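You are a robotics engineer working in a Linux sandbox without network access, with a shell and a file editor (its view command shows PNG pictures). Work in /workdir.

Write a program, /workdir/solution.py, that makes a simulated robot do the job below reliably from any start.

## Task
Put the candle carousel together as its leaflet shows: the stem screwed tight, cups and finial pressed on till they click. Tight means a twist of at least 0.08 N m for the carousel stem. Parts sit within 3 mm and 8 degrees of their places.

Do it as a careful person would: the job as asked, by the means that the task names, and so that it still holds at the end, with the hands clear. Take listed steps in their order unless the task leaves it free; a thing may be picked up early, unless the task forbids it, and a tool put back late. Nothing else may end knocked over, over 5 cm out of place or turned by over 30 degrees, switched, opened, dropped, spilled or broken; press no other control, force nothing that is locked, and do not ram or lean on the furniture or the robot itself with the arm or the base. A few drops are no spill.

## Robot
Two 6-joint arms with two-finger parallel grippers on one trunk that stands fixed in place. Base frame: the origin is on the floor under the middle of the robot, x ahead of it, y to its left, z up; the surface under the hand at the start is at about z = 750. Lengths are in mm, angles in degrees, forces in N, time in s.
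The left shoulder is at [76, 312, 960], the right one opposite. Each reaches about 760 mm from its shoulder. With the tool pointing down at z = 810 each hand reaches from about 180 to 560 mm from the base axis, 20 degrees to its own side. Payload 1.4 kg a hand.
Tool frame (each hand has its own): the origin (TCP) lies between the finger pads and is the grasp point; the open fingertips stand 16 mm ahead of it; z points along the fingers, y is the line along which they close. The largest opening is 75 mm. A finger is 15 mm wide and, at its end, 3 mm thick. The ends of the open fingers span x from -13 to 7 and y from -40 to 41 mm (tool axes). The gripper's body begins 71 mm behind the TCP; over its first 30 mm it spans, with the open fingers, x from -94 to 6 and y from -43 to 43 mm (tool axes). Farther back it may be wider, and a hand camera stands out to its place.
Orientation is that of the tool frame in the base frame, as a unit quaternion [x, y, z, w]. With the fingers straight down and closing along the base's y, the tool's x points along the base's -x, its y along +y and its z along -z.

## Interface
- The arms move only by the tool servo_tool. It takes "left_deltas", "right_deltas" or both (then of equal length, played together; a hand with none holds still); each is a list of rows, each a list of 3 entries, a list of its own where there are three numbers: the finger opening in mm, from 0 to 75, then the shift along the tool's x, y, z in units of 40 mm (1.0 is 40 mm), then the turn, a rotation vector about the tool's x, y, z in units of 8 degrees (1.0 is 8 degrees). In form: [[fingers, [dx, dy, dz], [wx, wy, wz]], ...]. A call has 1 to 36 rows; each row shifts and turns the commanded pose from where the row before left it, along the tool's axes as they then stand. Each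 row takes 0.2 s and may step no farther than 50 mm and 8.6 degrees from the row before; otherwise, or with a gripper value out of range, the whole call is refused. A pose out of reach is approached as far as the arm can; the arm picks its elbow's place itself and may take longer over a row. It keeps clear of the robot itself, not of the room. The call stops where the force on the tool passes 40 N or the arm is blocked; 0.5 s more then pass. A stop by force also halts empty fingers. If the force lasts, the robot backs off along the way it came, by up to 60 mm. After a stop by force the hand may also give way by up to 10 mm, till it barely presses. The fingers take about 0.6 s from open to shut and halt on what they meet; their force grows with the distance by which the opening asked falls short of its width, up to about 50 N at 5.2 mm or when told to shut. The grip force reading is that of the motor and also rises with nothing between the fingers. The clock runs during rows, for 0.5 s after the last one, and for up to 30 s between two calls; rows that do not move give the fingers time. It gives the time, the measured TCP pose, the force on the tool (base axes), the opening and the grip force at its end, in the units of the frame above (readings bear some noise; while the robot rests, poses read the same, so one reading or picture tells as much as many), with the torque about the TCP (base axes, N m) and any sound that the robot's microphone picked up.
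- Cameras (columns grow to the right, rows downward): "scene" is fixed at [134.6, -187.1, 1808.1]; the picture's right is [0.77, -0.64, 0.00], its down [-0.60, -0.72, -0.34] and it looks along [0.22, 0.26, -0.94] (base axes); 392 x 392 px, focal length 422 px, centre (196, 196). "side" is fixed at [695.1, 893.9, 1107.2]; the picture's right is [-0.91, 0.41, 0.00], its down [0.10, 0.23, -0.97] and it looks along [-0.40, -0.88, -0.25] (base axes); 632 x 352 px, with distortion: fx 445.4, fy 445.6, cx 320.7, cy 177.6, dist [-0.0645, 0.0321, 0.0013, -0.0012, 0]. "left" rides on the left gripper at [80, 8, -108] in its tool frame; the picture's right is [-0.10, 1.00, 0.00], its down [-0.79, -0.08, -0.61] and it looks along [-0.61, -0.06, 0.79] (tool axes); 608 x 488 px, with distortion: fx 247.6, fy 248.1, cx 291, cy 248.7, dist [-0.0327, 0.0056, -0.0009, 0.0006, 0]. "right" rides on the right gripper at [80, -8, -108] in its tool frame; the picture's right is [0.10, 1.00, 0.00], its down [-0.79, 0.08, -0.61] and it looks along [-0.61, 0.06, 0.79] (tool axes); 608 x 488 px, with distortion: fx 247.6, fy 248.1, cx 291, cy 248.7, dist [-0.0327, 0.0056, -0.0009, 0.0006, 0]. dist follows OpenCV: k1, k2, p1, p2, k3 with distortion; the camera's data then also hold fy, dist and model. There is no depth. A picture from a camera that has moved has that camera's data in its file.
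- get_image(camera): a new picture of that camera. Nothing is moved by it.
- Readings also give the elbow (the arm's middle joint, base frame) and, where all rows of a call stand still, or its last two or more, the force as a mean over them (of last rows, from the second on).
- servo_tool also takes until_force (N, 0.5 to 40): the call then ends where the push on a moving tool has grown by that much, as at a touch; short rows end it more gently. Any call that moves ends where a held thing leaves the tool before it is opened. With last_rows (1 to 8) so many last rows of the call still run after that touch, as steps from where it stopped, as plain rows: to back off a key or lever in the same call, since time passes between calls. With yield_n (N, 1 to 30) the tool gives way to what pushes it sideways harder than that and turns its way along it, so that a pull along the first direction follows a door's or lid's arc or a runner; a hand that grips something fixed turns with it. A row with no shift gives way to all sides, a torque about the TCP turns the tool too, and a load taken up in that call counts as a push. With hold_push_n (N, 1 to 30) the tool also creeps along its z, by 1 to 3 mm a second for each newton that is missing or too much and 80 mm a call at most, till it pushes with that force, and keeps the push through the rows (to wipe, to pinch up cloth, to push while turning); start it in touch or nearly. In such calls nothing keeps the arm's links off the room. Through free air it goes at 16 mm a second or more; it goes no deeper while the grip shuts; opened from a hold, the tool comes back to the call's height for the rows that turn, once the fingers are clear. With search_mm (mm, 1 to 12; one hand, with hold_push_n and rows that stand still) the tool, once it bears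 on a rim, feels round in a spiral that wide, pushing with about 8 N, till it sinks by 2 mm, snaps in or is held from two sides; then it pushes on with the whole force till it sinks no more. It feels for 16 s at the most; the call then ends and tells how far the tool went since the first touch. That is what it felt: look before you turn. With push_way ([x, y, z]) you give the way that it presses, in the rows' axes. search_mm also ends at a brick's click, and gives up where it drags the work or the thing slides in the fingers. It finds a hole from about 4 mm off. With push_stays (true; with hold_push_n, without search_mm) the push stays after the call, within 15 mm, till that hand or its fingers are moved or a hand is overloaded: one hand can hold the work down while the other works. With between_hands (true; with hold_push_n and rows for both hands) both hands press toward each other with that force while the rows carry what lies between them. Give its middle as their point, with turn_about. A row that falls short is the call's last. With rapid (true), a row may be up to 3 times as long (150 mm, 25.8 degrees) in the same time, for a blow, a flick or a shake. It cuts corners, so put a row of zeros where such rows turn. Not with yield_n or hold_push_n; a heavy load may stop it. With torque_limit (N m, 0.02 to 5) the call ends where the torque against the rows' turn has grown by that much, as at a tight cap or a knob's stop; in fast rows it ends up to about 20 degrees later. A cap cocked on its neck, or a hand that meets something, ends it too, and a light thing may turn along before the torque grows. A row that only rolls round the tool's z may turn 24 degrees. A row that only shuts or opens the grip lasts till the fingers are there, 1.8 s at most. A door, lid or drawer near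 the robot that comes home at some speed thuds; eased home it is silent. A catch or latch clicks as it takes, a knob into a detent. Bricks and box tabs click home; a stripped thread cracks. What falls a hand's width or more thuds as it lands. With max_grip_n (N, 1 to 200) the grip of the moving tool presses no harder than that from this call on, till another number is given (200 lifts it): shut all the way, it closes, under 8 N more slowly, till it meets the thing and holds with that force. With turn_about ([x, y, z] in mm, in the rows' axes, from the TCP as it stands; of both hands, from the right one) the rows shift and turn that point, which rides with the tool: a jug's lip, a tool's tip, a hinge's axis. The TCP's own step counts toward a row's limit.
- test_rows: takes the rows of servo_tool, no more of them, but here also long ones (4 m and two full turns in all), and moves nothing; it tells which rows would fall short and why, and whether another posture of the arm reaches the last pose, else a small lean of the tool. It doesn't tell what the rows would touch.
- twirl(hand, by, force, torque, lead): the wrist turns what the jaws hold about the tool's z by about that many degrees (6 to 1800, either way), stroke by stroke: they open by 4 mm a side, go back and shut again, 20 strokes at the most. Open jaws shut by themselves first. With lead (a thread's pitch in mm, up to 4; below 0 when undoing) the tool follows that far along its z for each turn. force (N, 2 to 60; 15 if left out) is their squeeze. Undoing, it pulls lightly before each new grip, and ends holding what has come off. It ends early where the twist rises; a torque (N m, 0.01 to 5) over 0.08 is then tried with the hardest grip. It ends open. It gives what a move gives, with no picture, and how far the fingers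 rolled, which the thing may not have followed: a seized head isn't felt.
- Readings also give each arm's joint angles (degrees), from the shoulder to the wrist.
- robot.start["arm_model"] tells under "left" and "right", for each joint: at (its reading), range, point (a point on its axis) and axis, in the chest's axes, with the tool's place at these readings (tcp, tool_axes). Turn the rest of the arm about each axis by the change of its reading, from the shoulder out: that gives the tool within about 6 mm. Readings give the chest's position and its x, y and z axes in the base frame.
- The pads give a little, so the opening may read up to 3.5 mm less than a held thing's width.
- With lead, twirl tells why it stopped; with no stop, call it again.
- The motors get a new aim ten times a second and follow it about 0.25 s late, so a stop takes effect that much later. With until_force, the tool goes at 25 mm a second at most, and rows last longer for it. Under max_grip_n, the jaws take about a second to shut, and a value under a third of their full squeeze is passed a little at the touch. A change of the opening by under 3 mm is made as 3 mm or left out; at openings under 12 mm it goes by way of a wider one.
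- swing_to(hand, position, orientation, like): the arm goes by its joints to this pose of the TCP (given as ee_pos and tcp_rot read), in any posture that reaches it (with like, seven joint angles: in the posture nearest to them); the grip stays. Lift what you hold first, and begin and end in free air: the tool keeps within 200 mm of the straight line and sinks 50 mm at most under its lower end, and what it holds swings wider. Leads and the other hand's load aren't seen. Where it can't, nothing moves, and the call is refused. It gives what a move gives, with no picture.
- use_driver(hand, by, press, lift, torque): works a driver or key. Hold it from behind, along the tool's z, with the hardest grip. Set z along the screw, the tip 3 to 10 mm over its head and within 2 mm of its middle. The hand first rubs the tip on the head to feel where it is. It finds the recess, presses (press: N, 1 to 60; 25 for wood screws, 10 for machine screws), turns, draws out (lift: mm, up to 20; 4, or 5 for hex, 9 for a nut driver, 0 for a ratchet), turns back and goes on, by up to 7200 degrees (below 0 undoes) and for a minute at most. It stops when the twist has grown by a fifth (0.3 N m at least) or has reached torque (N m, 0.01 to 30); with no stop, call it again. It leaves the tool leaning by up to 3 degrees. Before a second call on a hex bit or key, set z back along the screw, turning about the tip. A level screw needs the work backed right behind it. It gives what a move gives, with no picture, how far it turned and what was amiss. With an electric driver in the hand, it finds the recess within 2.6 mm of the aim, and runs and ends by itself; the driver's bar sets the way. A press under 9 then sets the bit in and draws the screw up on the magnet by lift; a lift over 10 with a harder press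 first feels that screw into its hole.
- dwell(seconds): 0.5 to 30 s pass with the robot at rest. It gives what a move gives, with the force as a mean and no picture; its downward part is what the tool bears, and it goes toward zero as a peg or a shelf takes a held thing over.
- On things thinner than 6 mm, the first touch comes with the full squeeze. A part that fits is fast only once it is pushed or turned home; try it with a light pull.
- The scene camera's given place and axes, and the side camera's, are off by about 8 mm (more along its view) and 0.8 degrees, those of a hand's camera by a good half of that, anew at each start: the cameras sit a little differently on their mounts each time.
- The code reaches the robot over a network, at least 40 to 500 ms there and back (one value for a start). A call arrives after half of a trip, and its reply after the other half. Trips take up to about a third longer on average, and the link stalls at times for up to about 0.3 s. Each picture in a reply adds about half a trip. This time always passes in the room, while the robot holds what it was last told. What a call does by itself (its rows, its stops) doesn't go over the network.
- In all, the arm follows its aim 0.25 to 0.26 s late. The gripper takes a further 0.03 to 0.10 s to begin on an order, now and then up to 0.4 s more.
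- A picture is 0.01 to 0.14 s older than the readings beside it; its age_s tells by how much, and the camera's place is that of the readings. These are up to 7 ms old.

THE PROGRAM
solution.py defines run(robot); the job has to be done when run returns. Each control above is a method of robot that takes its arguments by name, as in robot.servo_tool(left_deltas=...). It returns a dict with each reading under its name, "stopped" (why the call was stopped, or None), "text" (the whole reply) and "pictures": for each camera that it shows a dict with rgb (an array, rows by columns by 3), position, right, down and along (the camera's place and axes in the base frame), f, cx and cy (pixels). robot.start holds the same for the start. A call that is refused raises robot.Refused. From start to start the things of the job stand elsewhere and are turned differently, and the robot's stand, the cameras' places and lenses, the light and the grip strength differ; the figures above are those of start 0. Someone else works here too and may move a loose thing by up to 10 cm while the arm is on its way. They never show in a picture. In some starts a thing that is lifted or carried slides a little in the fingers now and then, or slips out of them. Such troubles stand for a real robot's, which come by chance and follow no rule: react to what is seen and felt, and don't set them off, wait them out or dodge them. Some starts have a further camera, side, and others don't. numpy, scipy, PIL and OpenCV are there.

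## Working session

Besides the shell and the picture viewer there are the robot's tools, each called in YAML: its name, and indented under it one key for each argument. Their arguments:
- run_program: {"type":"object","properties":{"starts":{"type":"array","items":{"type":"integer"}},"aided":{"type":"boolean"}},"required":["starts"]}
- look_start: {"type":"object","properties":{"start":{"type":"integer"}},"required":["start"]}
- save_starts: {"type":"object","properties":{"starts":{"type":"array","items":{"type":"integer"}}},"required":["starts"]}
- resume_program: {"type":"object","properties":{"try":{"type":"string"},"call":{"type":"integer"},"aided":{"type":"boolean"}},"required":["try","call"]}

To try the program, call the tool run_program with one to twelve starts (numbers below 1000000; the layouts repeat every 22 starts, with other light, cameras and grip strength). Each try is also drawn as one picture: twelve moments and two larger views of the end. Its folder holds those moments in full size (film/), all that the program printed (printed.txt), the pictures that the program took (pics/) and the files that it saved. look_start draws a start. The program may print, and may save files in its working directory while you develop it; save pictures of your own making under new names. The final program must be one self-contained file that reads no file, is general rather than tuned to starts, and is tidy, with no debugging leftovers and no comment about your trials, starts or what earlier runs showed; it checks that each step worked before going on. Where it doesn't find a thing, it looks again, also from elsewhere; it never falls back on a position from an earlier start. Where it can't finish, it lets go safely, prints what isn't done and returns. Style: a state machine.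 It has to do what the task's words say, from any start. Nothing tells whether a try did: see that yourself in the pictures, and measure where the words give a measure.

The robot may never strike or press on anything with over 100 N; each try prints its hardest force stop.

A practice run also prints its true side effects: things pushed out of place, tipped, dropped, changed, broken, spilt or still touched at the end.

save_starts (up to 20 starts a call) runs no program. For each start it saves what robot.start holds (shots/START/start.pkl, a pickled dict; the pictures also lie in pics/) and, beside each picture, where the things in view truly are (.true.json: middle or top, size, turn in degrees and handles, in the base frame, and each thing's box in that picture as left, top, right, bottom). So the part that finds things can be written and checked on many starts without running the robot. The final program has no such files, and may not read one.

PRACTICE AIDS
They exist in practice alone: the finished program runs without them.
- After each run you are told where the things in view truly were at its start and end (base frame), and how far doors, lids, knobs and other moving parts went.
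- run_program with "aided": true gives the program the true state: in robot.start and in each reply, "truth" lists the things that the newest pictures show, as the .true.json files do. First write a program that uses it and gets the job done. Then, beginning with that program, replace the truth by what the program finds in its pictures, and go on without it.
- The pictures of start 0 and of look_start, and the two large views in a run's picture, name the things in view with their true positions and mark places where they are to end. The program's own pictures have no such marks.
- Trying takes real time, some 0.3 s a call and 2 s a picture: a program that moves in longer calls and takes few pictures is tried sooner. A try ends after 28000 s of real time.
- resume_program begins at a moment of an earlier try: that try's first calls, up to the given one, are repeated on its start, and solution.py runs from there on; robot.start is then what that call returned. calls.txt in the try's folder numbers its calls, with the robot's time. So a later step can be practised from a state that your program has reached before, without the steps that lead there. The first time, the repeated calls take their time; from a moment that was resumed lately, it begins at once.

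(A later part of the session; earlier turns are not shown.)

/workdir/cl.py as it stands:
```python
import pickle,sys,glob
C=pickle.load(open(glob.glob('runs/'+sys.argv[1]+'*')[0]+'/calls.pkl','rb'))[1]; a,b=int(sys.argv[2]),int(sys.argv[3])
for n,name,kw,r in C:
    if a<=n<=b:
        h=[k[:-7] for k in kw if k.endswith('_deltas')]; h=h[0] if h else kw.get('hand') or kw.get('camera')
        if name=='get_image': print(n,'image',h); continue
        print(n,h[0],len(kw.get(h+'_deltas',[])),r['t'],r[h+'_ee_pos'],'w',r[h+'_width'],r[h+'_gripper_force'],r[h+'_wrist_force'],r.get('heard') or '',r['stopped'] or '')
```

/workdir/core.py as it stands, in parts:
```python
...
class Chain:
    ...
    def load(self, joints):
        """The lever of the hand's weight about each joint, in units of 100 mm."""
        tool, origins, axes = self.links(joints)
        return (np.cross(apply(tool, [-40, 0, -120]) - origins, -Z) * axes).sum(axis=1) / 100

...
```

```bash
cd /workdir; sed -n 288,392p src/h_job.py; python cl.py 037_start100 470 486 | cut -c1-330
```

```text
                            calibration.place('plinth', fit.pose, PLINTH_Z)
                        calibration.see(own[-1], 'plinth', fit)
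                        fits, located = fits + 1, True
            if fits:
                calibration.see_fingers(arm, own[:3])
                side = (scene.plinth[1, 3] + arm.sign * 270) * Y + BOARD_Z * Z
                own += self.scan(arm, side + 470 * X, 130, ((-45, 55), (0, 80), (45, 55)))
                own += self.scan(arm, side + 610 * X, 90, ((0, 90),))
            self.park(arm)
            if not fits:
                raise Trouble('the ' + arm.side + ' hand does not see the plinth')
            views += own
        for view in views:
            view.camera = view.arm.errors.camera(view.links)
        boards = find_boards(views)
        if boards is None:
            raise Trouble('the boards are not seen')
        for name, at in zip(BOARDS, boards):
            calibration.place(name, at, BOARD_Z)
        scene.sheet = find_sheet(views)
        for view in views:
            self.anchor(view, BOARDS)
        for view in views:
            view.camera = view.arm.errors.camera(view.links)
        self.gather(views, TABLE)
        note(self, 'surveyed', survey=views)
        return 'search'

    def search(self):
        """Looks for missing parts from one place after another; those sought in vain wait till they are needed."""
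        spots = sorted(box((330, 470, 610), range(-360, 361, 180), [BOARD_Z]), key=lambda spot: length(spot - self.hint))
        for spot in [self.hint] + spots:
            if not (self.missing - self.sought or self.stuck):
                break
            arm = self.arms[int(spot[1] < self.scene.plinth[1, 3])]
            self.park(arm.partner)
            self.scene.floor = BOARD_Z + max(kind.shape.height for kind in self.missing) + 30 * (STEMS in self.missing)
            views = self.scan(arm, spot, 100, ((-30, 70), (30, 70)))
            for view in views:
                self.anchor(view)
            if views:
                self.refresh(list(self.scene.loose), views)
                self.gather(views, grid(spot[:2], (200, 200)))
        self.scene.floor, self.sought = TABLE_Z, self.missing
        return 'survey' if self.stuck else 'choose'

    def relocate(self):
        """Takes the working hand aside, and finds the plinth again with the other one."""
        scene, arm = self.scene, self.arm.partner
        scene.floor = PLINTH_Z + 150
        self.lift(40 * (self.arm.tool[2, 3] < 960))
        self.park(self.arm)
        for line in ((0, 55), (-35, 45), (35, 45), (0, 75)):
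            for view in self.scan(arm, scene.plinth[:3, 3] + 50 * Z, 130, [line]):
                fit = find_carousel(view, scene)
                if fit:
                    self.calibration.place('plinth', fit.pose, PLINTH_Z)
                    self.calibration.see(view, 'plinth', fit)
                    return 'recover'
        raise Trouble('the plinth is not seen')

    # ---- fetching a part

    def choose(self):
        """Takes the leaflet's next kind of part, its farthest free seat, and the part that is easiest to bring."""
        if not self.todo:
            return 'review'
        kind, bound = self.todo[0].kind, 300
        self.step = max((step for step in self.todo if step.kind is kind), key=lambda step: self.scene.plinth[0, :3] @ step.seat)
        for thing in sorted((thing for thing in self.scene.loose if thing.kind is kind), key=lambda thing: thing.tilt):
            route = Router(self.scene, self.arms, thing).route(self.seat, bound)
            if route:
                self.thing, (self.move, self.site, bound) = thing, route
        if bound == 300:
            return 'reconsider'
        self.arm, self.turned, self.twists, self.misses, self.tries['entry'] = self.move.arm, None, [], [], 0
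        note(self, 'choose', kind.name, self.thing.middle.round(), round(self.thing.tilt), desc(self.move), 'seat' if self.site.aimed else self.site.pose[:3, 3].round(), round(bound))
        return 'sight'

    def reconsider(self):
        """With no way to any part of the needed kind, looks for them anew and lets the hand come nearer to things."""
        for thing in [thing for thing in self.scene.loose if thing.kind is self.step.kind]:
            self.scene.loose.remove(thing)
            self.hint = thing.middle
        self.scene.slack = min(self.scene.slack + 2, 6)
        return 'search'

    def sight(self):
        """Looks closely at the part and its neighbours, which may have been moved, and plans the grasp by that."""
        arm, scene, thing = self.arm, self.scene, self.thing
        self.park(arm.partner)
        if not self.peer(arm, apply(thing.pose, thing.kind.points[::12]), steep, without=thing):
            raise Trouble('no place to look from')
        view, self.hint = arm.look(), thing.middle
        self.anchor(view)
        fit = thing.kind.fit([view], thing.pose, scene.screens(thing), 4, True)
        note(self, ' target', thing.kind.name, round(fit.merit, 2), twist_between(thing.pose, fit.pose).round(1), views=[view], part=fit.pose)
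        thing.pose = scene.grounded(thing.kind, fit.pose)
        if fit.merit < 0.3:
            scene.loose.remove(thing)
        self.refresh([other for other in scene.loose if other is not thing and length(other.middle - self.hint) < 130], [view])
        if thing not in scene.loose or self.missing - self.sought:
            return 'search'
        holds = thing.pinches if self.move.hold.crude else thing.kind.holds
        move, self.views = Router(scene, [arm], thing).move(Site(thing.pose), self.site, holds), [view]
470 l 10 998.8 [410.8, -186.9, 788.0] w 25.0 26.3 [1.0, -1.4, -0.2]  
471 l 36 1007.1 [569.6, -8.6, 959.8] w 25.0 26.2 [3.1, -3.6, 1.1]  
472 l 16 1011.0 [565.7, 23.0, 794.7] w 25.0 26.1 [-1.8, 1.2, -1.2]  
473 r 18 1017.5 [554.1, -173.1, 869.2] w 74.9 0.1 [2.7, -0.1, -1.4]  stopped in row 14 (left hand): the arm was blocked (arm near the other arm); the commanded pose is now the measured one
474 l 3 1018.8 [564.9, 23.9, 794.7] w 25.0 26.0 [0.6, -0.8, -0.3]  
475 r 3 1020.0 [550.7, -175.9, 869.4] w 74.9 0.0 [1.9, 0.5, -1.2]  
476 l 9 1022.5 [561.1, 27.0, 809.1] w 25.0 26.2 [0.7, 0.1, 0.0]  
477 r 17 1026.7 [296.1, -387.9, 1006.4] w 74.9 0.0 [-1.6, 1.0, -0.1]  
478 l 6 1028.7 [565.5, 22.9, 796.0] w 25.0 26.1 [-0.5, 0.0, 0.0]  
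479 r 22 1034.8 [561.7, -144.5, 888.8] w 74.9 0.1 [0.3, -1.0, 1.1]  
480 r 0 1035.7 [564.6, -143.5, 892.3] w 74.9 0.1 [0.5, 0.1, 0.6]  
481 l 3 1037.0 [565.4, 23.0, 796.2] w 25.0 26.4 [0.6, 0.5, -0.4]  
482 r 3 1038.2 [564.4, -143.5, 892.1] w 74.9 0.0 [0.9, 0.1, 0.5]  
483 l 9 1039.3 [564.0, 24.2, 796.0] w 25.0 26.2 [0.1, 0.7, -1.6]  
484 l 0 1040.2 [563.5, 24.8, 796.4] w 25.0 27.0 [-0.7, 1.1, -0.6]  
485 l 3 1041.5 [563.9, 25.0, 796.4] w 25.0 26.2 [-0.1, 1.3, -0.1]  
486 r 3 1042.8 [564.3, -143.5, 892.0] w 74.9 0.0 [-0.7, 0.1, 0.3]  
```

```bash
cd /workdir; cat src/d_arm.py
```

```text
# ---------------------------------------------------------------- the arms

class Trouble(Exception):
    """A step did not go as planned."""


class Blocked(Trouble):
    """The arm has stayed far behind its command."""


class Astray(Trouble):
    """The plinth is not where it was."""


class Chain:
    """The six joints of an arm: a turret, three pitch joints, a wrist yaw and a roll."""

    def __init__(self, model, chest):
        real = [i for i, axis in enumerate(model['axis']) if length(axis) > 0.5]
        self.real = real
        self.rest, self.range = np.array(model['at'])[real], np.array(model['range'])[real]
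        self.origins, self.axes = np.array(model['point'])[real] + chest, unit(np.array(model['axis'])[real])
        self.tool = pose(np.array(model['tcp']) + chest, turn(rotvec(np.array(model['tool_axes']).T)))
        square = self.rest + np.array([0, 0, 0, 0, 90 - self.rest[4], 0])
        self.tool, self.origins, self.axes = self.links(square)
        self.rest = square
        self.plane = np.c_[unit(np.cross(self.axes[1], Z)), Z]
        wrist = self.origins[5] + self.axes[5] * ((self.origins[4] - self.origins[5]) @ self.axes[5])
        self.wrist = apply(inverse(self.tool), wrist)
        self.wrist_axes = np.c_[self.axes[1], self.axes[4], np.cross(self.axes[1], self.axes[4])]
        self.bones = np.diff(np.vstack([self.origins[:4], wrist]), axis=0) @ self.plane @ [1, 1j]

    def links(self, joints):
        """The tool's pose, and a point and the direction of each joint's axis."""
        moved, origins, axes = np.eye(4), [], []
        for origin, axis, angle in zip(self.origins, self.axes, joints - self.rest):
            origins.append(apply(moved, origin))
            axes.append(moved[:3, :3] @ axis)
            about = turn(axis * angle)
            moved = moved @ pose(origin - about @ origin, about)
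        return moved @ self.tool, np.array(origins), np.array(axes)

    def forward(self, joints):
        return self.links(joints)[0]

    def refine(self, joints, tool):
        """The joint angles that agree best with rounded readings of both the joints and the tool."""
        at, origins, axes = self.links(joints)
        rates = np.c_[np.radians(np.cross(axes, at[:3, 3] - origins)), axes]
        return joints + np.linalg.solve(rates @ rates.T + np.eye(6), rates @ twist_between(at, tool))

    def load(self, joints):
        """The lever of the hand's weight about each joint, in units of 100 mm."""
        tool, origins, axes = self.links(joints)
        return (np.cross(apply(tool, [-40, 0, -120]) - origins, -Z) * axes).sum(axis=1) / 100

    def solve(self, goals):
        """The joint angles for poses of the tool, elbow up; nan where one is too far."""
        axes = goals[..., :3, :3]
        wrist = axes @ self.wrist + goals[..., :3, 3] - self.origins[0]
        turret = np.arctan2(wrist[..., 1], wrist[..., 0]) - np.radians(bearing(self.plane[:, 0]))
        back = Rotation.from_rotvec(-turret[..., None] * Z).as_matrix()
        m = self.wrist_axes.T @ back @ axes @ self.tool[:3, :3].T @ self.wrist_axes
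        pitch, yaw = np.arctan2(-m[..., 1, 2], m[..., 2, 2]), np.arcsin(np.clip(m[..., 0, 2], -1, 1))
        roll = np.arctan2(-m[..., 0, 1], m[..., 0, 0]) * np.sign(self.wrist_axes[:, 2] @ self.axes[5])
        shoulder, upper, fore, cuff = self.bones
        span = (back @ wrist[..., None])[..., 0] @ self.plane @ [1, 1j] - shoulder - cuff * np.exp(-1j * pitch)
        cosine = (abs(span) ** 2 + abs(upper) ** 2 - abs(fore) ** 2) / (2 * abs(span) * abs(upper))
        raised = span / abs(span) * abs(upper) * np.exp(1j * np.arccos(np.clip(cosine, -1, 1)))
        lift, bend = np.angle(upper / raised), np.angle(fore / (span - raised))
        turns = np.stack([turret * self.axes[0, 2], lift, bend - lift, pitch - bend, yaw, roll], axis=-1)
        middle = self.range.mean(axis=1)
        joints = (self.rest + np.degrees(turns) - middle + 180) % 360 - 180 + middle
        return np.where(np.abs(cosine)[..., None] < 1, joints, np.nan)

    def margin(self, joints):
        """Degrees left before the nearest joint limit or the stretched elbow."""
        elbow = joints[..., 2] - self.rest[2] + np.degrees(np.angle(self.bones[1] / self.bones[2]))
        limits = np.minimum(joints - self.range[:, 0], self.range[:, 1] - joints).min(axis=-1)
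        return np.nan_to_num(np.minimum(limits, (elbow - 14) / 2), nan=-99)

    def limb(self, joints):
        """Points along the middle of the arm, from the wrist to the shoulder."""
        origins = self.links(joints)[1]
        return np.vstack([np.linspace(origins[4], origins[3], 3), np.linspace(origins[3], origins[2], 8)[1:],
                          np.linspace(origins[2], origins[1], 6)[1:-1]])


class Errors:
    """How an arm's readings differ from the truth: joint offsets, sag and the camera's mount."""

    MEAN = np.r_[np.zeros(6), 0, 0.12, 0, 0.3, 0.1, 0, np.zeros(6)]
    SPREAD = np.r_[1.0, 1.2, 1.2, 1.6, 1.6, 1.6, 0.01, 0.12, 0.15, 0.3, 0.2, 0.01, 4, 3, 4, 0.35, 0.35, 0.35]
    PLAY = np.array([0.19, 0, 0, 0, 0.09, 0.09])

    def __init__(self, chain, mount):
        self.chain, self.mount, self.values = chain, mount, self.MEAN.copy()

    def bend(self, joints, values):
        return values[:6] + values[6:12] * self.chain.load(joints)

    def tool(self, joints, values=None):
        return self.chain.forward(joints + self.bend(joints, self.values if values is None else values))

    def camera(self, joints, values=None):
        return self.tool(joints, values) @ nudged(self.mount, (self.values if values is None else values)[12:])

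    def joints(self, tool):
        true = self.chain.solve(tool)
        return true if np.isnan(true).any() else true - self.bend(true - self.values[:6], self.values)


class Drag:
    """Learns how far each joint's command has to lead it, against friction and against weight."""

    MEAN = np.array([[0.4, 0, 0], [1.2, 0, -0.05], [1.1, 0, -0.1], [0.95, 0, -1.2], [0.75, 0, -0.8], [0.75, 0, 0]])
    SPREAD = np.array([[0.1, 0.05, 0], [0.3, 0.3, 0.1], [0.3, 0.3, 0.1], [0.25, 0.2, 0.6], [0.2, 0.1, 0.6], [0.2, 0.1, 0]])

    def __init__(self, chain):
        self.chain, self.values = chain, self.MEAN.copy()
        self.covers = [np.diag(spread ** 2) for spread in self.SPREAD]

    def terms(self, joints, way):
        return np.c_[way * np.ones(6), np.ones(6), self.chain.load(joints)]

    def lead(self, joints, way):
        return (self.terms(joints, way) * self.values).sum(axis=1)

    def learn(self, joints, way, misses):
        misses, terms = np.clip(misses, -0.6, 0.6), self.terms(joints, way)
        for j in np.flatnonzero(np.abs(way) > 0.99):
            cover = self.covers[j] + np.diag((self.MEAN[j, 0] * np.array([0.04, 0.06, 0])) ** 2)
            gain = cover @ terms[j] / (terms[j] @ cover @ terms[j] + (0.2 * self.MEAN[j, 0]) ** 2)
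            self.values[j] += gain * misses[j]
            self.covers[j] = cover - np.outer(gain, terms[j] @ cover)


def pose_of_camera(picture):
    axes = np.array([picture['right'], picture['down'], picture['along']]).T
    return pose(picture['position'], turn(rotvec(axes)))


class Arm:
    """Moves one hand in true coordinates, and makes up for the friction and give of its joints."""

    STIFFNESS = np.array([1.4, 1.4, 1.4, 0.175, 0.175, 0.175])

    def __init__(self, robot, side):
        self.robot, self.side, self.partner = robot, side, None
        self.opening, self.weight, self.moves, self.clicked = 75.0, 0.0, 0, False
        self.chain = Chain(robot.start['arm_model'][side], np.array(robot.start['chest position']))
        self.sign = np.sign(self.chain.origins[0, 1])
        self.links = np.array(robot.start[side + '_joint angles'])[self.chain.real]
        self.read(robot.start)
        self.command, self.aimed, self.drag = self.measured, self.joints, Drag(self.chain)
        self.kick, self.lens, self.laden = np.full((6, 2), 1.5), robot.start['pictures'][side], None
        self.errors = Errors(self.chain, inverse(self.measured) @ pose_of_camera(robot.start['pictures'][side]))

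    def read(self, reply, own=True):
        self.reply, self.width = reply, reply[self.side + '_width']
        measured = pose(reply[self.side + '_ee_pos'], Rotation.from_quat(reply[self.side + '_tcp_rot']).as_matrix())
        self.joints = self.chain.refine(np.array(reply[self.side + '_joint angles'])[self.chain.real], measured)
        self.measured = self.chain.forward(self.joints)
        self.links = np.clip(self.links, self.joints - Errors.PLAY, self.joints + Errors.PLAY)
        self.clicked |= own and any(sound in str(reply.get('heard')) for sound in ('snap', 'click'))
        if own and 'commanded pose is now the measured' in reply['text']:
            self.command, self.aimed = self.measured, self.joints
        return reply

    @property
    def tool(self):
        return self.errors.tool(self.links)

    @property
    def camera(self):
        return self.errors.camera(self.links)

    @property
    def hand(self):
        return hand_at(self.side, round(self.width))

    @property
    def body(self):
        """The hand, with the part that it carries."""
        return self.laden or self.hand

    def raised(self, joints, height, folded=0):
        """The posture drawn in toward the shoulder by a share, then lifted by it to a height."""
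        joints = joints + folded * np.r_[0, np.array([0, 100, 50]) - joints[1:4], 0, 0]
        while self.chain.forward(joints)[2, 3] < height and joints[1] > -60:
            joints = joints - np.eye(6)[1]
        return joints

    def over(self, tool, height):
        """The pose from which the shoulder alone lowers the tool by a height to the given one."""
        joints = self.errors.joints(tool)
        return self.errors.tool(joints + np.eye(6)[1] * height / self.rates(ORIGIN, joints)[1, 2])

    def look(self):
        picture = self.robot.get_image(camera=self.side)['pictures'][self.side]
        view = View(picture, self.camera, [(arm.hand, arm.tool) for arm in (self, self.partner)])
        view.arm, view.links = self, self.links
        return view

    def regain(self):
        """Makes the present pose the commanded one: rows are relative, and their small errors add up."""
        here, joints, self.moves = self.measured, self.joints, 0
        try:
            self.read(self.robot.swing_to(hand=self.side, position=list(here[:3, 3]),
                                          orientation=list(Rotation.from_matrix(here[:3, :3]).as_quat())))
        except self.robot.Refused:
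            return
        self.command, self.aimed = here, joints

    def aim(self, aims, pause=1, **options):
        """Leads the command through these joint angles, in rows that are short enough."""
        path = [self.aimed]
        for goal in np.clip(aims, self.chain.range[:, 0] + 0.7, self.chain.range[:, 1] - 0.7):
            start = path[-1]
            change = twist_between(self.chain.forward(start), self.chain.forward(goal))
            count = int(max(length(change[:3]) / 44, length(change[3:]) / 7.8) + 1)
            path += [start + (goal - start) * (i + 1) / count for i in range(count)]
        path = path[1:] + path[-1:] * pause
        for first in range(0, len(path), 36):
            rows = []
            for joints in path[first:first + 36]:
                goal = self.chain.forward(joints)
                step = inverse(self.command) @ goal
                rows.append([self.opening, list(step[:3, 3] / 40), list(rotvec(step[:3, :3]) / 8)])
                self.command, self.aimed = goal, joints
            reply = self.read(self.robot.servo_tool(**{self.side + '_deltas': rows}, **options))
            self.partner.read(reply, own=False)
            self.moves += 1
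            if 'out of reach' in reply['text']:
                self.regain()
                raise Trouble('the ' + self.side + ' arm fell short')
            if reply['stopped']:
                raise (Blocked if 'blocked' in reply['stopped'] else Trouble)(reply['stopped'])
        return self.reply

    def steer(self, waypoints, stride=30, free=True, **options):
        """Leads the joints through waypoints against their friction, and lets them rest at the end."""
        if np.isnan(waypoints).any():
            raise Trouble('out of reach')
        if free and self.moves > 20 and np.abs(waypoints[-1] - self.links).max() > 10:
            self.regain()
        path, last = [], self.links
        for joints in waypoints:
            shift = length(self.chain.forward(joints)[:3, 3] - self.chain.forward(last)[:3, 3])
            count = int(max(shift / stride, np.abs(joints - last).max() / 5) + 1)
            path += [last + (joints - last) * (i + 1) / count for i in range(count)]
            last = joints
        aims, last, slack, way = [], self.links, self.joints - self.links, np.zeros(6)
        for joints in path:
            share = np.clip((joints - last) / 0.03, -1, 1)
            way, slack = way * (1 - np.abs(share)) + share, slack * (1 - np.abs(share)) + share * Errors.PLAY
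            aims.append(joints + slack + self.lead(joints, way))
            last = joints
        reply = self.aim(aims + aims[-1:] * 3 + [last + slack + self.lead(last, 0)], **options)
        if free:
            self.drag.learn(self.joints, way, aims[-1] - self.joints - self.lead(self.joints, way))
        return reply

    def line(self, start, goal, step=20):
        """Joint angles along the straight way between two true poses."""
        change = twist_between(start, goal)
        count = int(max(length(change[:3]) / step, length(change[3:]) / 5) + 1)
        return [self.errors.joints(nudged(start, change * (i + 1) / count)) for i in range(count)]

    def slide(self, goal, step=20, **options):
        return self.steer(self.line(self.tool, goal, step), **options)

    def rates(self, point, joints=None):
        """How far a point of the tool frame moves for one degree of each joint."""
        tool, origins, axes = self.chain.links(self.links if joints is None else joints)
        return np.radians(np.cross(axes, apply(tool, point) - origins))

    def strain(self, point, force, joints=None):
        """How far each joint's command has to lead for a point of the tool frame to exert force."""
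        return np.degrees(self.rates(point, joints)) @ force / 1000 / self.STIFFNESS

    def lead(self, joints, way):
        return self.drag.lead(joints, way) + self.strain(np.zeros(3), Z * self.weight, joints)

    def relax(self, **options):
        """Lets each joint's command rest where the joint stands."""
        return self.aim([self.joints + self.lead(self.joints, 0)], pause=2, **options)

    def step(self, changes, **options):
        """Turns some joints by small angles, {joint: degrees}, and leaves the others as they are."""
        return self.steer([self.links + [changes.get(j, 0) for j in range(6)]], stride=4, **options)

    def tap(self, changes):
        """Like step, but by a short pulse, which moves a sticking joint in finer steps."""
        before, rest = self.links, self.joints + self.lead(self.joints, 0)
        angles = np.array([changes.get(j, 0) for j in range(6)])
        way, sides = np.sign(angles), (np.arange(6), (angles > 0).astype(int))
        slack = np.abs(self.links + way * Errors.PLAY - self.joints)
        pulse = self.drag.values[:, 0] * self.kick[sides] + 2.5 * (np.abs(angles) + slack)
        most = 38 / np.maximum(np.linalg.norm(self.rates(ORIGIN), axis=1), 1)
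        pulses = [pulse] if (np.abs(way) * pulse < most).all() else [np.minimum(0.7 * pulse, most)] * 2
        self.aim([rest + way * each for each in pulses] + [rest], pause=0)
        gain = np.abs(way) * np.clip(1.5 * way * (angles - self.links + before), -0.4, 0.25)
        self.kick[sides] = np.clip(self.kick[sides] + gain, 0.8, [2.4, 2.4, 2.4, 3.5, 3.5, 3.5])

    def trim(self, point, goal, tolerance=0.5, tries=14):
        """Turns the wrist till the shoulder alone would lower a point of the tool frame onto goal."""
        errors = []
        while True:
            rates, miss = self.rates(point), goal - apply(self.tool, point)
            level = lambda v: (v - rates[1] * v[2] / rates[1, 2])[:2]
            wrist = np.array([level(rates[3]), level(rates[4])])
            errors.append(length(level(miss)))
            barred = len(errors) > 4 and errors[-1] > max(errors[-5] - 0.3, 2)
            if errors[-1] < tolerance or len(errors) > tries or barred:
                return errors[-1]
            need = np.linalg.solve(wrist @ wrist.T + 0.1 * np.eye(2), wrist @ level(miss))
            changes = {joint: angle for joint, angle, rate in zip((3, 4), need, wrist)
                       if abs(angle) * length(rate) > 0.6 * tolerance}
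            (self.step if np.abs(need).max() > 0.7 else self.tap)(changes)

    def lower(self, point, by, **options):
        """Lowers a point of the tool frame by the shoulder alone."""
        return self.step({1: -by / self.rates(point)[1, 2]}, **options)

    def settle(self, point, goal, tolerance=1.0):
        """Brings a point of the tool frame down onto goal from a little above it."""
        self.trim(point, goal, tolerance)
        for _ in range(8):
            above = apply(self.tool, point)[2] - goal[2]
            if above > 9:
                self.lower(point, above - 4)
            elif abs(above) > tolerance:
                self.tap({1: -np.clip(above, -3, 3) / self.rates(point)[1, 2]})
            elif self.trim(point, goal, tolerance, 0) > tolerance:
                self.trim(point, goal, tolerance, 4)
            else:
                break
        return length(apply(self.tool, point) - goal)

    def pressing(self, point, force):
        """The command under which a point of the tool frame exerts a force."""
        lead = self.strain(point, force)
        return lead + self.joints + self.lead(self.joints, np.clip(lead / self.drag.values[:, 0], -1, 1) * np.eye(6)[1])

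    def push(self, point, down, rub=0.0, aside=ORIGIN, then=None):
        """Presses down while a sideways force of `rub` circles twice; the force is eased to `then` at the end."""
        full = self.pressing(point, aside - down * Z)
        circles = [full + self.strain(point, rub * min(angle / 480, 1) * heading(angle))
                   for angle in range(120, 840, 60) if rub]
        easing = [] if then is None else [full, *np.linspace(full, self.pressing(point, -then * Z), 5)]
        with contextlib.suppress(Blocked):
            self.aim([*np.linspace(self.aimed, full, 3)[1:], *circles, full, *easing], pause=2)

    def grip(self, opening, **options):
        self.opening = float(opening)
        return self.relax(**options)
```

```bash
cd /workdir; cat src/g_plan.py
```

```text
# ---------------------------------------------------------------- planning

Move = collections.namedtuple('Move', 'cost arm hold pick place')


class Site:
    """A pose at which a part is taken up or put down.

    The hand comes from `rise` over it and turns through `sweep` there; `press` weighs a tilted push.
    """

    def __init__(self, at, rise=38, sweep=0, press=0, aimed=False):
        self.pose, self.rise, self.sweep, self.press, self.aimed = at, rise, sweep, press, aimed


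def spun(at, centre, angle, rise=0):
    """Poses turned about the upright through centre, and raised."""
    about = turn(Z * angle)
    return pose(centre - about @ centre + Z * rise, about) @ at


def effort(arm, tools):
    """The cost of each pose of the tool for the joints; inf if it is out of reach."""
    joints = arm.chain.solve(tools) - arm.errors.values[:6]
    margin = arm.chain.margin(joints)
    cost = 12 * np.exp(-np.maximum(margin - 3, 0) / 4) + 3 * np.nan_to_num((joints[..., 4] - 90) / 55) ** 4
    return np.where((margin > 3) & (tools[..., 2, 2] < -0.3), cost, np.inf)


class Router:
    """Finds the arm, the hold and the postures that bring one part to its seat, in several moves if need be."""

    RELAY = 18

    def __init__(self, scene, arms, thing):
        self.scene, self.arms, self.thing, self.obstacles = scene, arms, thing, scene.obstacles(without=thing)
        self.stances, self.stance, self.stages, self.onward = map(
            functools.cache, (self.stances, self.stance, self.stages, self.onward))

    def stances(self, arm, hold, site):
        """The tool's poses for this hold at a site, with their cost for the joints, cheapest first."""
        tools, centre = hold.tools(site.pose), site.pose[:3, 3]
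        lowest = tools[:, 2, :3] @ hand_at(arm.side, hold.opening).points[::4].T + tools[:, 2, 3:]
        tools = tools[lowest.min(axis=1) > TABLE_Z - Scene.GRAZE - self.scene.slack]
        if not len(tools):
            return []
        cost = np.max([effort(arm, spun(tools, centre, -angle, rise))
                       for angle, rise in {(0, 0), (0, site.rise), (site.sweep / 2, 0), (site.sweep, 0)}], axis=0)
        cost += (tools[:, 2, 1] / 0.2) ** 2 + site.press * (1 - tools[:, 2, 2] ** 2)
        if site.aimed:
            eye = apply(inverse(hold.held), arm.errors.mount[:3, 3])
            cost += 5 * ramp(angle_between(eye, Z), 35, 15)
        return [(cost[i], tools[i]) for i in np.argsort(cost) if np.isfinite(cost[i])]

    def risk(self, arm, hand, tool, site):
        """The cost of the hand's nearness to things while it comes to a site and works there."""
        gap = np.inf
        for angle, rise in sorted({(0, 0), (0, site.rise / 2), (0, site.rise + 15), (site.sweep / 2, 0), (site.sweep, 0)}):
            gap = min(gap, self.scene.clearance(hand, spun(tool, site.pose[:3, 3], -angle, rise), self.obstacles))
            if gap < 0.5:
                return np.inf
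        gap = min(gap, self.scene.clearance(hand, tool, self.obstacles, arm.chain.limb(arm.chain.solve(tool))))
        sight = np.linspace(apply(tool, arm.errors.mount[:3, 3]), site.pose[:3, 3] + site.rise / 2 * Z, 12)[:-3]
        blind = cdist(sight, self.obstacles[:, :3]).min() < 10
        return 25 * np.exp(-gap / 3) + 3 * np.exp(-gap / 10) + 6 * blind if gap >= 0.5 else np.inf

    def stance(self, arm, hold, site):
        """The cheapest stance, all told, as (cost, tool)."""
        hand, best = hand_at(arm.side, hold.opening), (np.inf, None)
        for cost, tool in self.stances(arm, hold, site):
            if cost >= best[0]:
                break
            cost += self.risk(arm, hand, tool, site)
            if cost < best[0]:
                best = cost, tool
        return best

    def move(self, source, goal, holds, bound=90):
        """The cheapest way for one hand to take the part at one site and put it down at another, or None."""
        options, best = [], None
        for arm, hold in itertools.product(self.arms, holds):
            picks = self.stances(arm, hold, source)
            places = picks and self.stances(arm, hold, goal)
            if places:
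                options.append((hold.cost + picks[0][0] + places[0][0], places[0][0], arm, hold))
        for least, placing, arm, hold in sorted(options, key=lambda option: option[0]):
            if least >= bound:
                break
            taking, pick = self.stance(arm, hold, source)
            if hold.cost + taking + placing < bound:
                placing, place = self.stance(arm, hold, goal)
                if hold.cost + taking + placing < bound:
                    bound = hold.cost + taking + placing
                    best = Move(bound, arm, hold, pick, place)
        return best

    def stages(self, tilt, rise=0):
        """Free places on the table, between the arms, where the part can be put down at one of its rests."""
        spots = [spot for spot in box((320, 290, 350), (60, -60, 150, -150), [TABLE_Z])
                 if self.scene.above_ground(ring(spot, 45, [1])).min() > 0.9
                 and cdist([spot[:2]], self.obstacles[:, :2]).min() > 60]
        poses = [self.thing.kind.resting(spot, TABLE_Z + rise, tilt, direction)
                 for spot in spots[:2 if tilt else 4] for direction in (range(0, 360, 45) if tilt else [0])]
        return [Site(at, 20) for at in poses if self.scene.ground(at[:3, 3], 20) == TABLE_Z]

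    def onward(self, stage, goal):
        """The cost of going on from a place on the table, by way of standing upright if that is better."""
        holds = self.thing.kind.holds
        direct = self.move(stage, goal, holds)
        cost = direct.cost if direct else np.inf
        for upright in self.stages(0)[:2] * int(stage.pose[2, 2] < 0.99):
            rest = self.RELAY + self.onward(upright, goal)
            move = cost - rest > 8 and self.move(stage, upright, holds, min(cost - rest, 90))
            cost = move.cost + rest if move else cost
        return cost

    def route(self, goal, bound):
        """The first move toward the goal, where it ends, and the cost of all; None if there is no way."""
        kind, source, best = self.thing.kind, Site(self.thing.pose), None
        move = self.move(source, goal, kind.holds, min(bound, 90))
        if move:
            best, bound = (move, goal, move.cost), move.cost
        ways = [(kind.holds, tilt, self.RELAY * (1.5 if tilt else 1)) for tilt in kind.rests]
        ways += [(self.thing.pinches, tilt, self.RELAY * 2) for tilt in kind.rests[1:]]
        for holds, tilt, toll in ways:
            for stage in self.stages(tilt):
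                first = bound - toll > 20 and self.move(source, stage, holds, min(bound - toll - 10, 90))
                cost = toll + first.cost + min(self.onward(stage, goal), 120) if first else np.inf
                if cost < bound:
                    best, bound = (first, stage, cost), cost
        return best


class Planner:
    """Finds places to look from, and ways for the arms that touch nothing."""

    def __init__(self, scene):
        self.scene = scene

    def vantage(self, arm, points, taste, partner_postures=(), without=None):
        """The way to a pose from which the arm's camera sees the points; taste rates lines of sight."""
        target, mount = points.mean(axis=0), arm.errors.mount
        yaws = bearing(target - arm.chain.origins[0]) + np.arange(-90, 91, 15)
        axes = np.array([tool_axes(yaw, tilt) for yaw in yaws for tilt in range(-20, 71, 10)])
        spots = box((0, 35, 70), (-110, -55, 0, 55, 110), range(60, 261, 40))
        tools = np.tile(np.eye(4), (len(axes), len(spots), 1, 1))
        tools[..., :3, :3], tools[..., :3, 3] = axes[:, None], target - np.einsum('aij,sj->asi', axes, spots)
        tools = tools.reshape(-1, 4, 4)
        cameras = tools @ mount
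        sights = target - cameras[:, :3, 3]
        aside = 1 - (unit(sights) * cameras[:, :3, 2]).sum(axis=1)
        cost = effort(arm, tools) / 3 + np.linalg.norm(sights, axis=1) / 40 + 6 * aside + taste(unit(sights))
        cost[self.scene.above_ground(tools[:, :3, 3]) < 50] = np.inf
        partner, hand = arm.partner, hand_at(arm.side, 75)
        obstacles = self.scene.obstacles(arms=[(partner, joints) for joints in partner_postures or [partner.links]])
        screens = [(partner.body, partner.errors.tool(joints)) for joints in partner_postures[:1] or [partner.links]]
        shapes, queue, tried = self.scene.shapes(without), [(cost[i], False, i) for i in np.argsort(cost)[:3000]], []
        while queue and np.isfinite(queue[0][0]) and len(tried) < 8:
            total, rated, i = heapq.heappop(queue)
            if not rated:
                if self.scene.clearance(hand, tools[i], obstacles, arm.chain.limb(arm.chain.solve(tools[i]))) > 18:
                    view = Sight(arm.lens, cameras[i], [(hand, tools[i])] + screens)
                    hidden = 1 - (view.shows(points, 6) & view.reaches(points, shapes)).mean()
                    heapq.heappush(queue, (total + 12 * hidden, True, i))
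            elif all(length(tools[i, :3, 3] - place) > 50 for place in tried):
                way = self.way(arm, tools[i], -4)
                if way is not None:
                    return way
                tried.append(tools[i, :3, 3])
        return None

    def way(self, arm, goal, least=-12):
        """Joint waypoints to a pose of the tool, over everything that stands between; None if there is none."""
        start, end = arm.links, arm.errors.joints(goal)
        if arm.chain.margin(end) < 1:
            return None
        obstacles = self.scene.obstacles(arms=[(arm.partner, arm.partner.links)])
        ways = [[end]]
        for folded, height in itertools.product((0, 0.5, 1), range(830, 1080, 35)):
            ways.append([arm.raised(start, height), arm.raised(start, height, folded),
                         arm.raised(end, height, folded), arm.raised(end, height), end])
        best = least, None
        for waypoints in ways:
            spare = self.spare(arm, [start] + waypoints, obstacles, best[0])
            if spare >= 0:
                return waypoints
            if spare > best[0]:
                best = spare, waypoints
        return best[1]

    def spare(self, arm, waypoints, obstacles, bound):
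        """By how much a way keeps more than the wanted distance, which is least near its ends."""
        path = np.vstack([np.linspace(p, q, int(np.abs(q - p).max() / 2.5) + 2)[1:]
                          for p, q in zip(waypoints[:-1], waypoints[1:])])
        gap = lambda joints, tool: self.scene.clearance(arm.body, tool, obstacles, arm.chain.limb(joints))
        ends = [(tool[:3, 3], gap(joints, tool)) for joints in (waypoints[0], waypoints[-1])
                for tool in [arm.errors.tool(joints)]]
        spare = np.inf
        for joints in path[np.argsort(np.arange(len(path)) % 4, kind='stable')]:
            tool = arm.errors.tool(joints)
            wanted = min(22, *(own - 2 + 0.1 * length(tool[:3, 3] - place) for place, own in ends))
            spare = min(spare, gap(joints, tool) - wanted)
            if spare <= bound:
                break
        return spare
```

```bash
cd /workdir; cat cl.py; python - <<'E'
import pickle
C=pickle.load(open('runs/037_start100/calls.pkl','rb'))
print(type(C),len(C), type(C[472]))
for i in (471,472,478,479,482,483):
    c=C[i]
    r=c[-1] if isinstance(c,tuple) else c
    for x in c:
        if isinstance(x,dict) and 'text' in x: print(i+1,x['text'][:1500],'\n')
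E
ls runs/037_start100 runs/037_start100/film
```

```text
import pickle,sys,glob
C=pickle.load(open(glob.glob('runs/'+sys.argv[1]+'*')[0]+'/calls.pkl','rb'))[1]; a,b=int(sys.argv[2]),int(sys.argv[3])
for n,name,kw,r in C:
    if a<=n<=b:
        h=[k[:-7] for k in kw if k.endswith('_deltas')]; h=h[0] if h else kw.get('hand') or kw.get('camera')
        if name=='get_image': print(n,'image',h); continue
        print(n,h[0],len(kw.get(h+'_deltas',[])),r['t'],r[h+'_ee_pos'],'w',r[h+'_width'],r[h+'_gripper_force'],r[h+'_wrist_force'],r.get('heard') or '',r['stopped'] or '')
runs/037_start100:
calls.pkl
calls.txt
film
film.png
log.pkl
out.txt
pics
printed.txt
solution.py

runs/037_start100/film:
00_0s.png
01_39s.png
02_73s.png
03_150s.png
04_189s.png
05_270s.png
06_338s.png
07_477s.png
08_591s.png
09_816s.png
10_956s.png
11_1075s.pngTraceback (most recent call last):
  File "<stdin>", line 3, in <module>
IndexError: tuple index out of range
```

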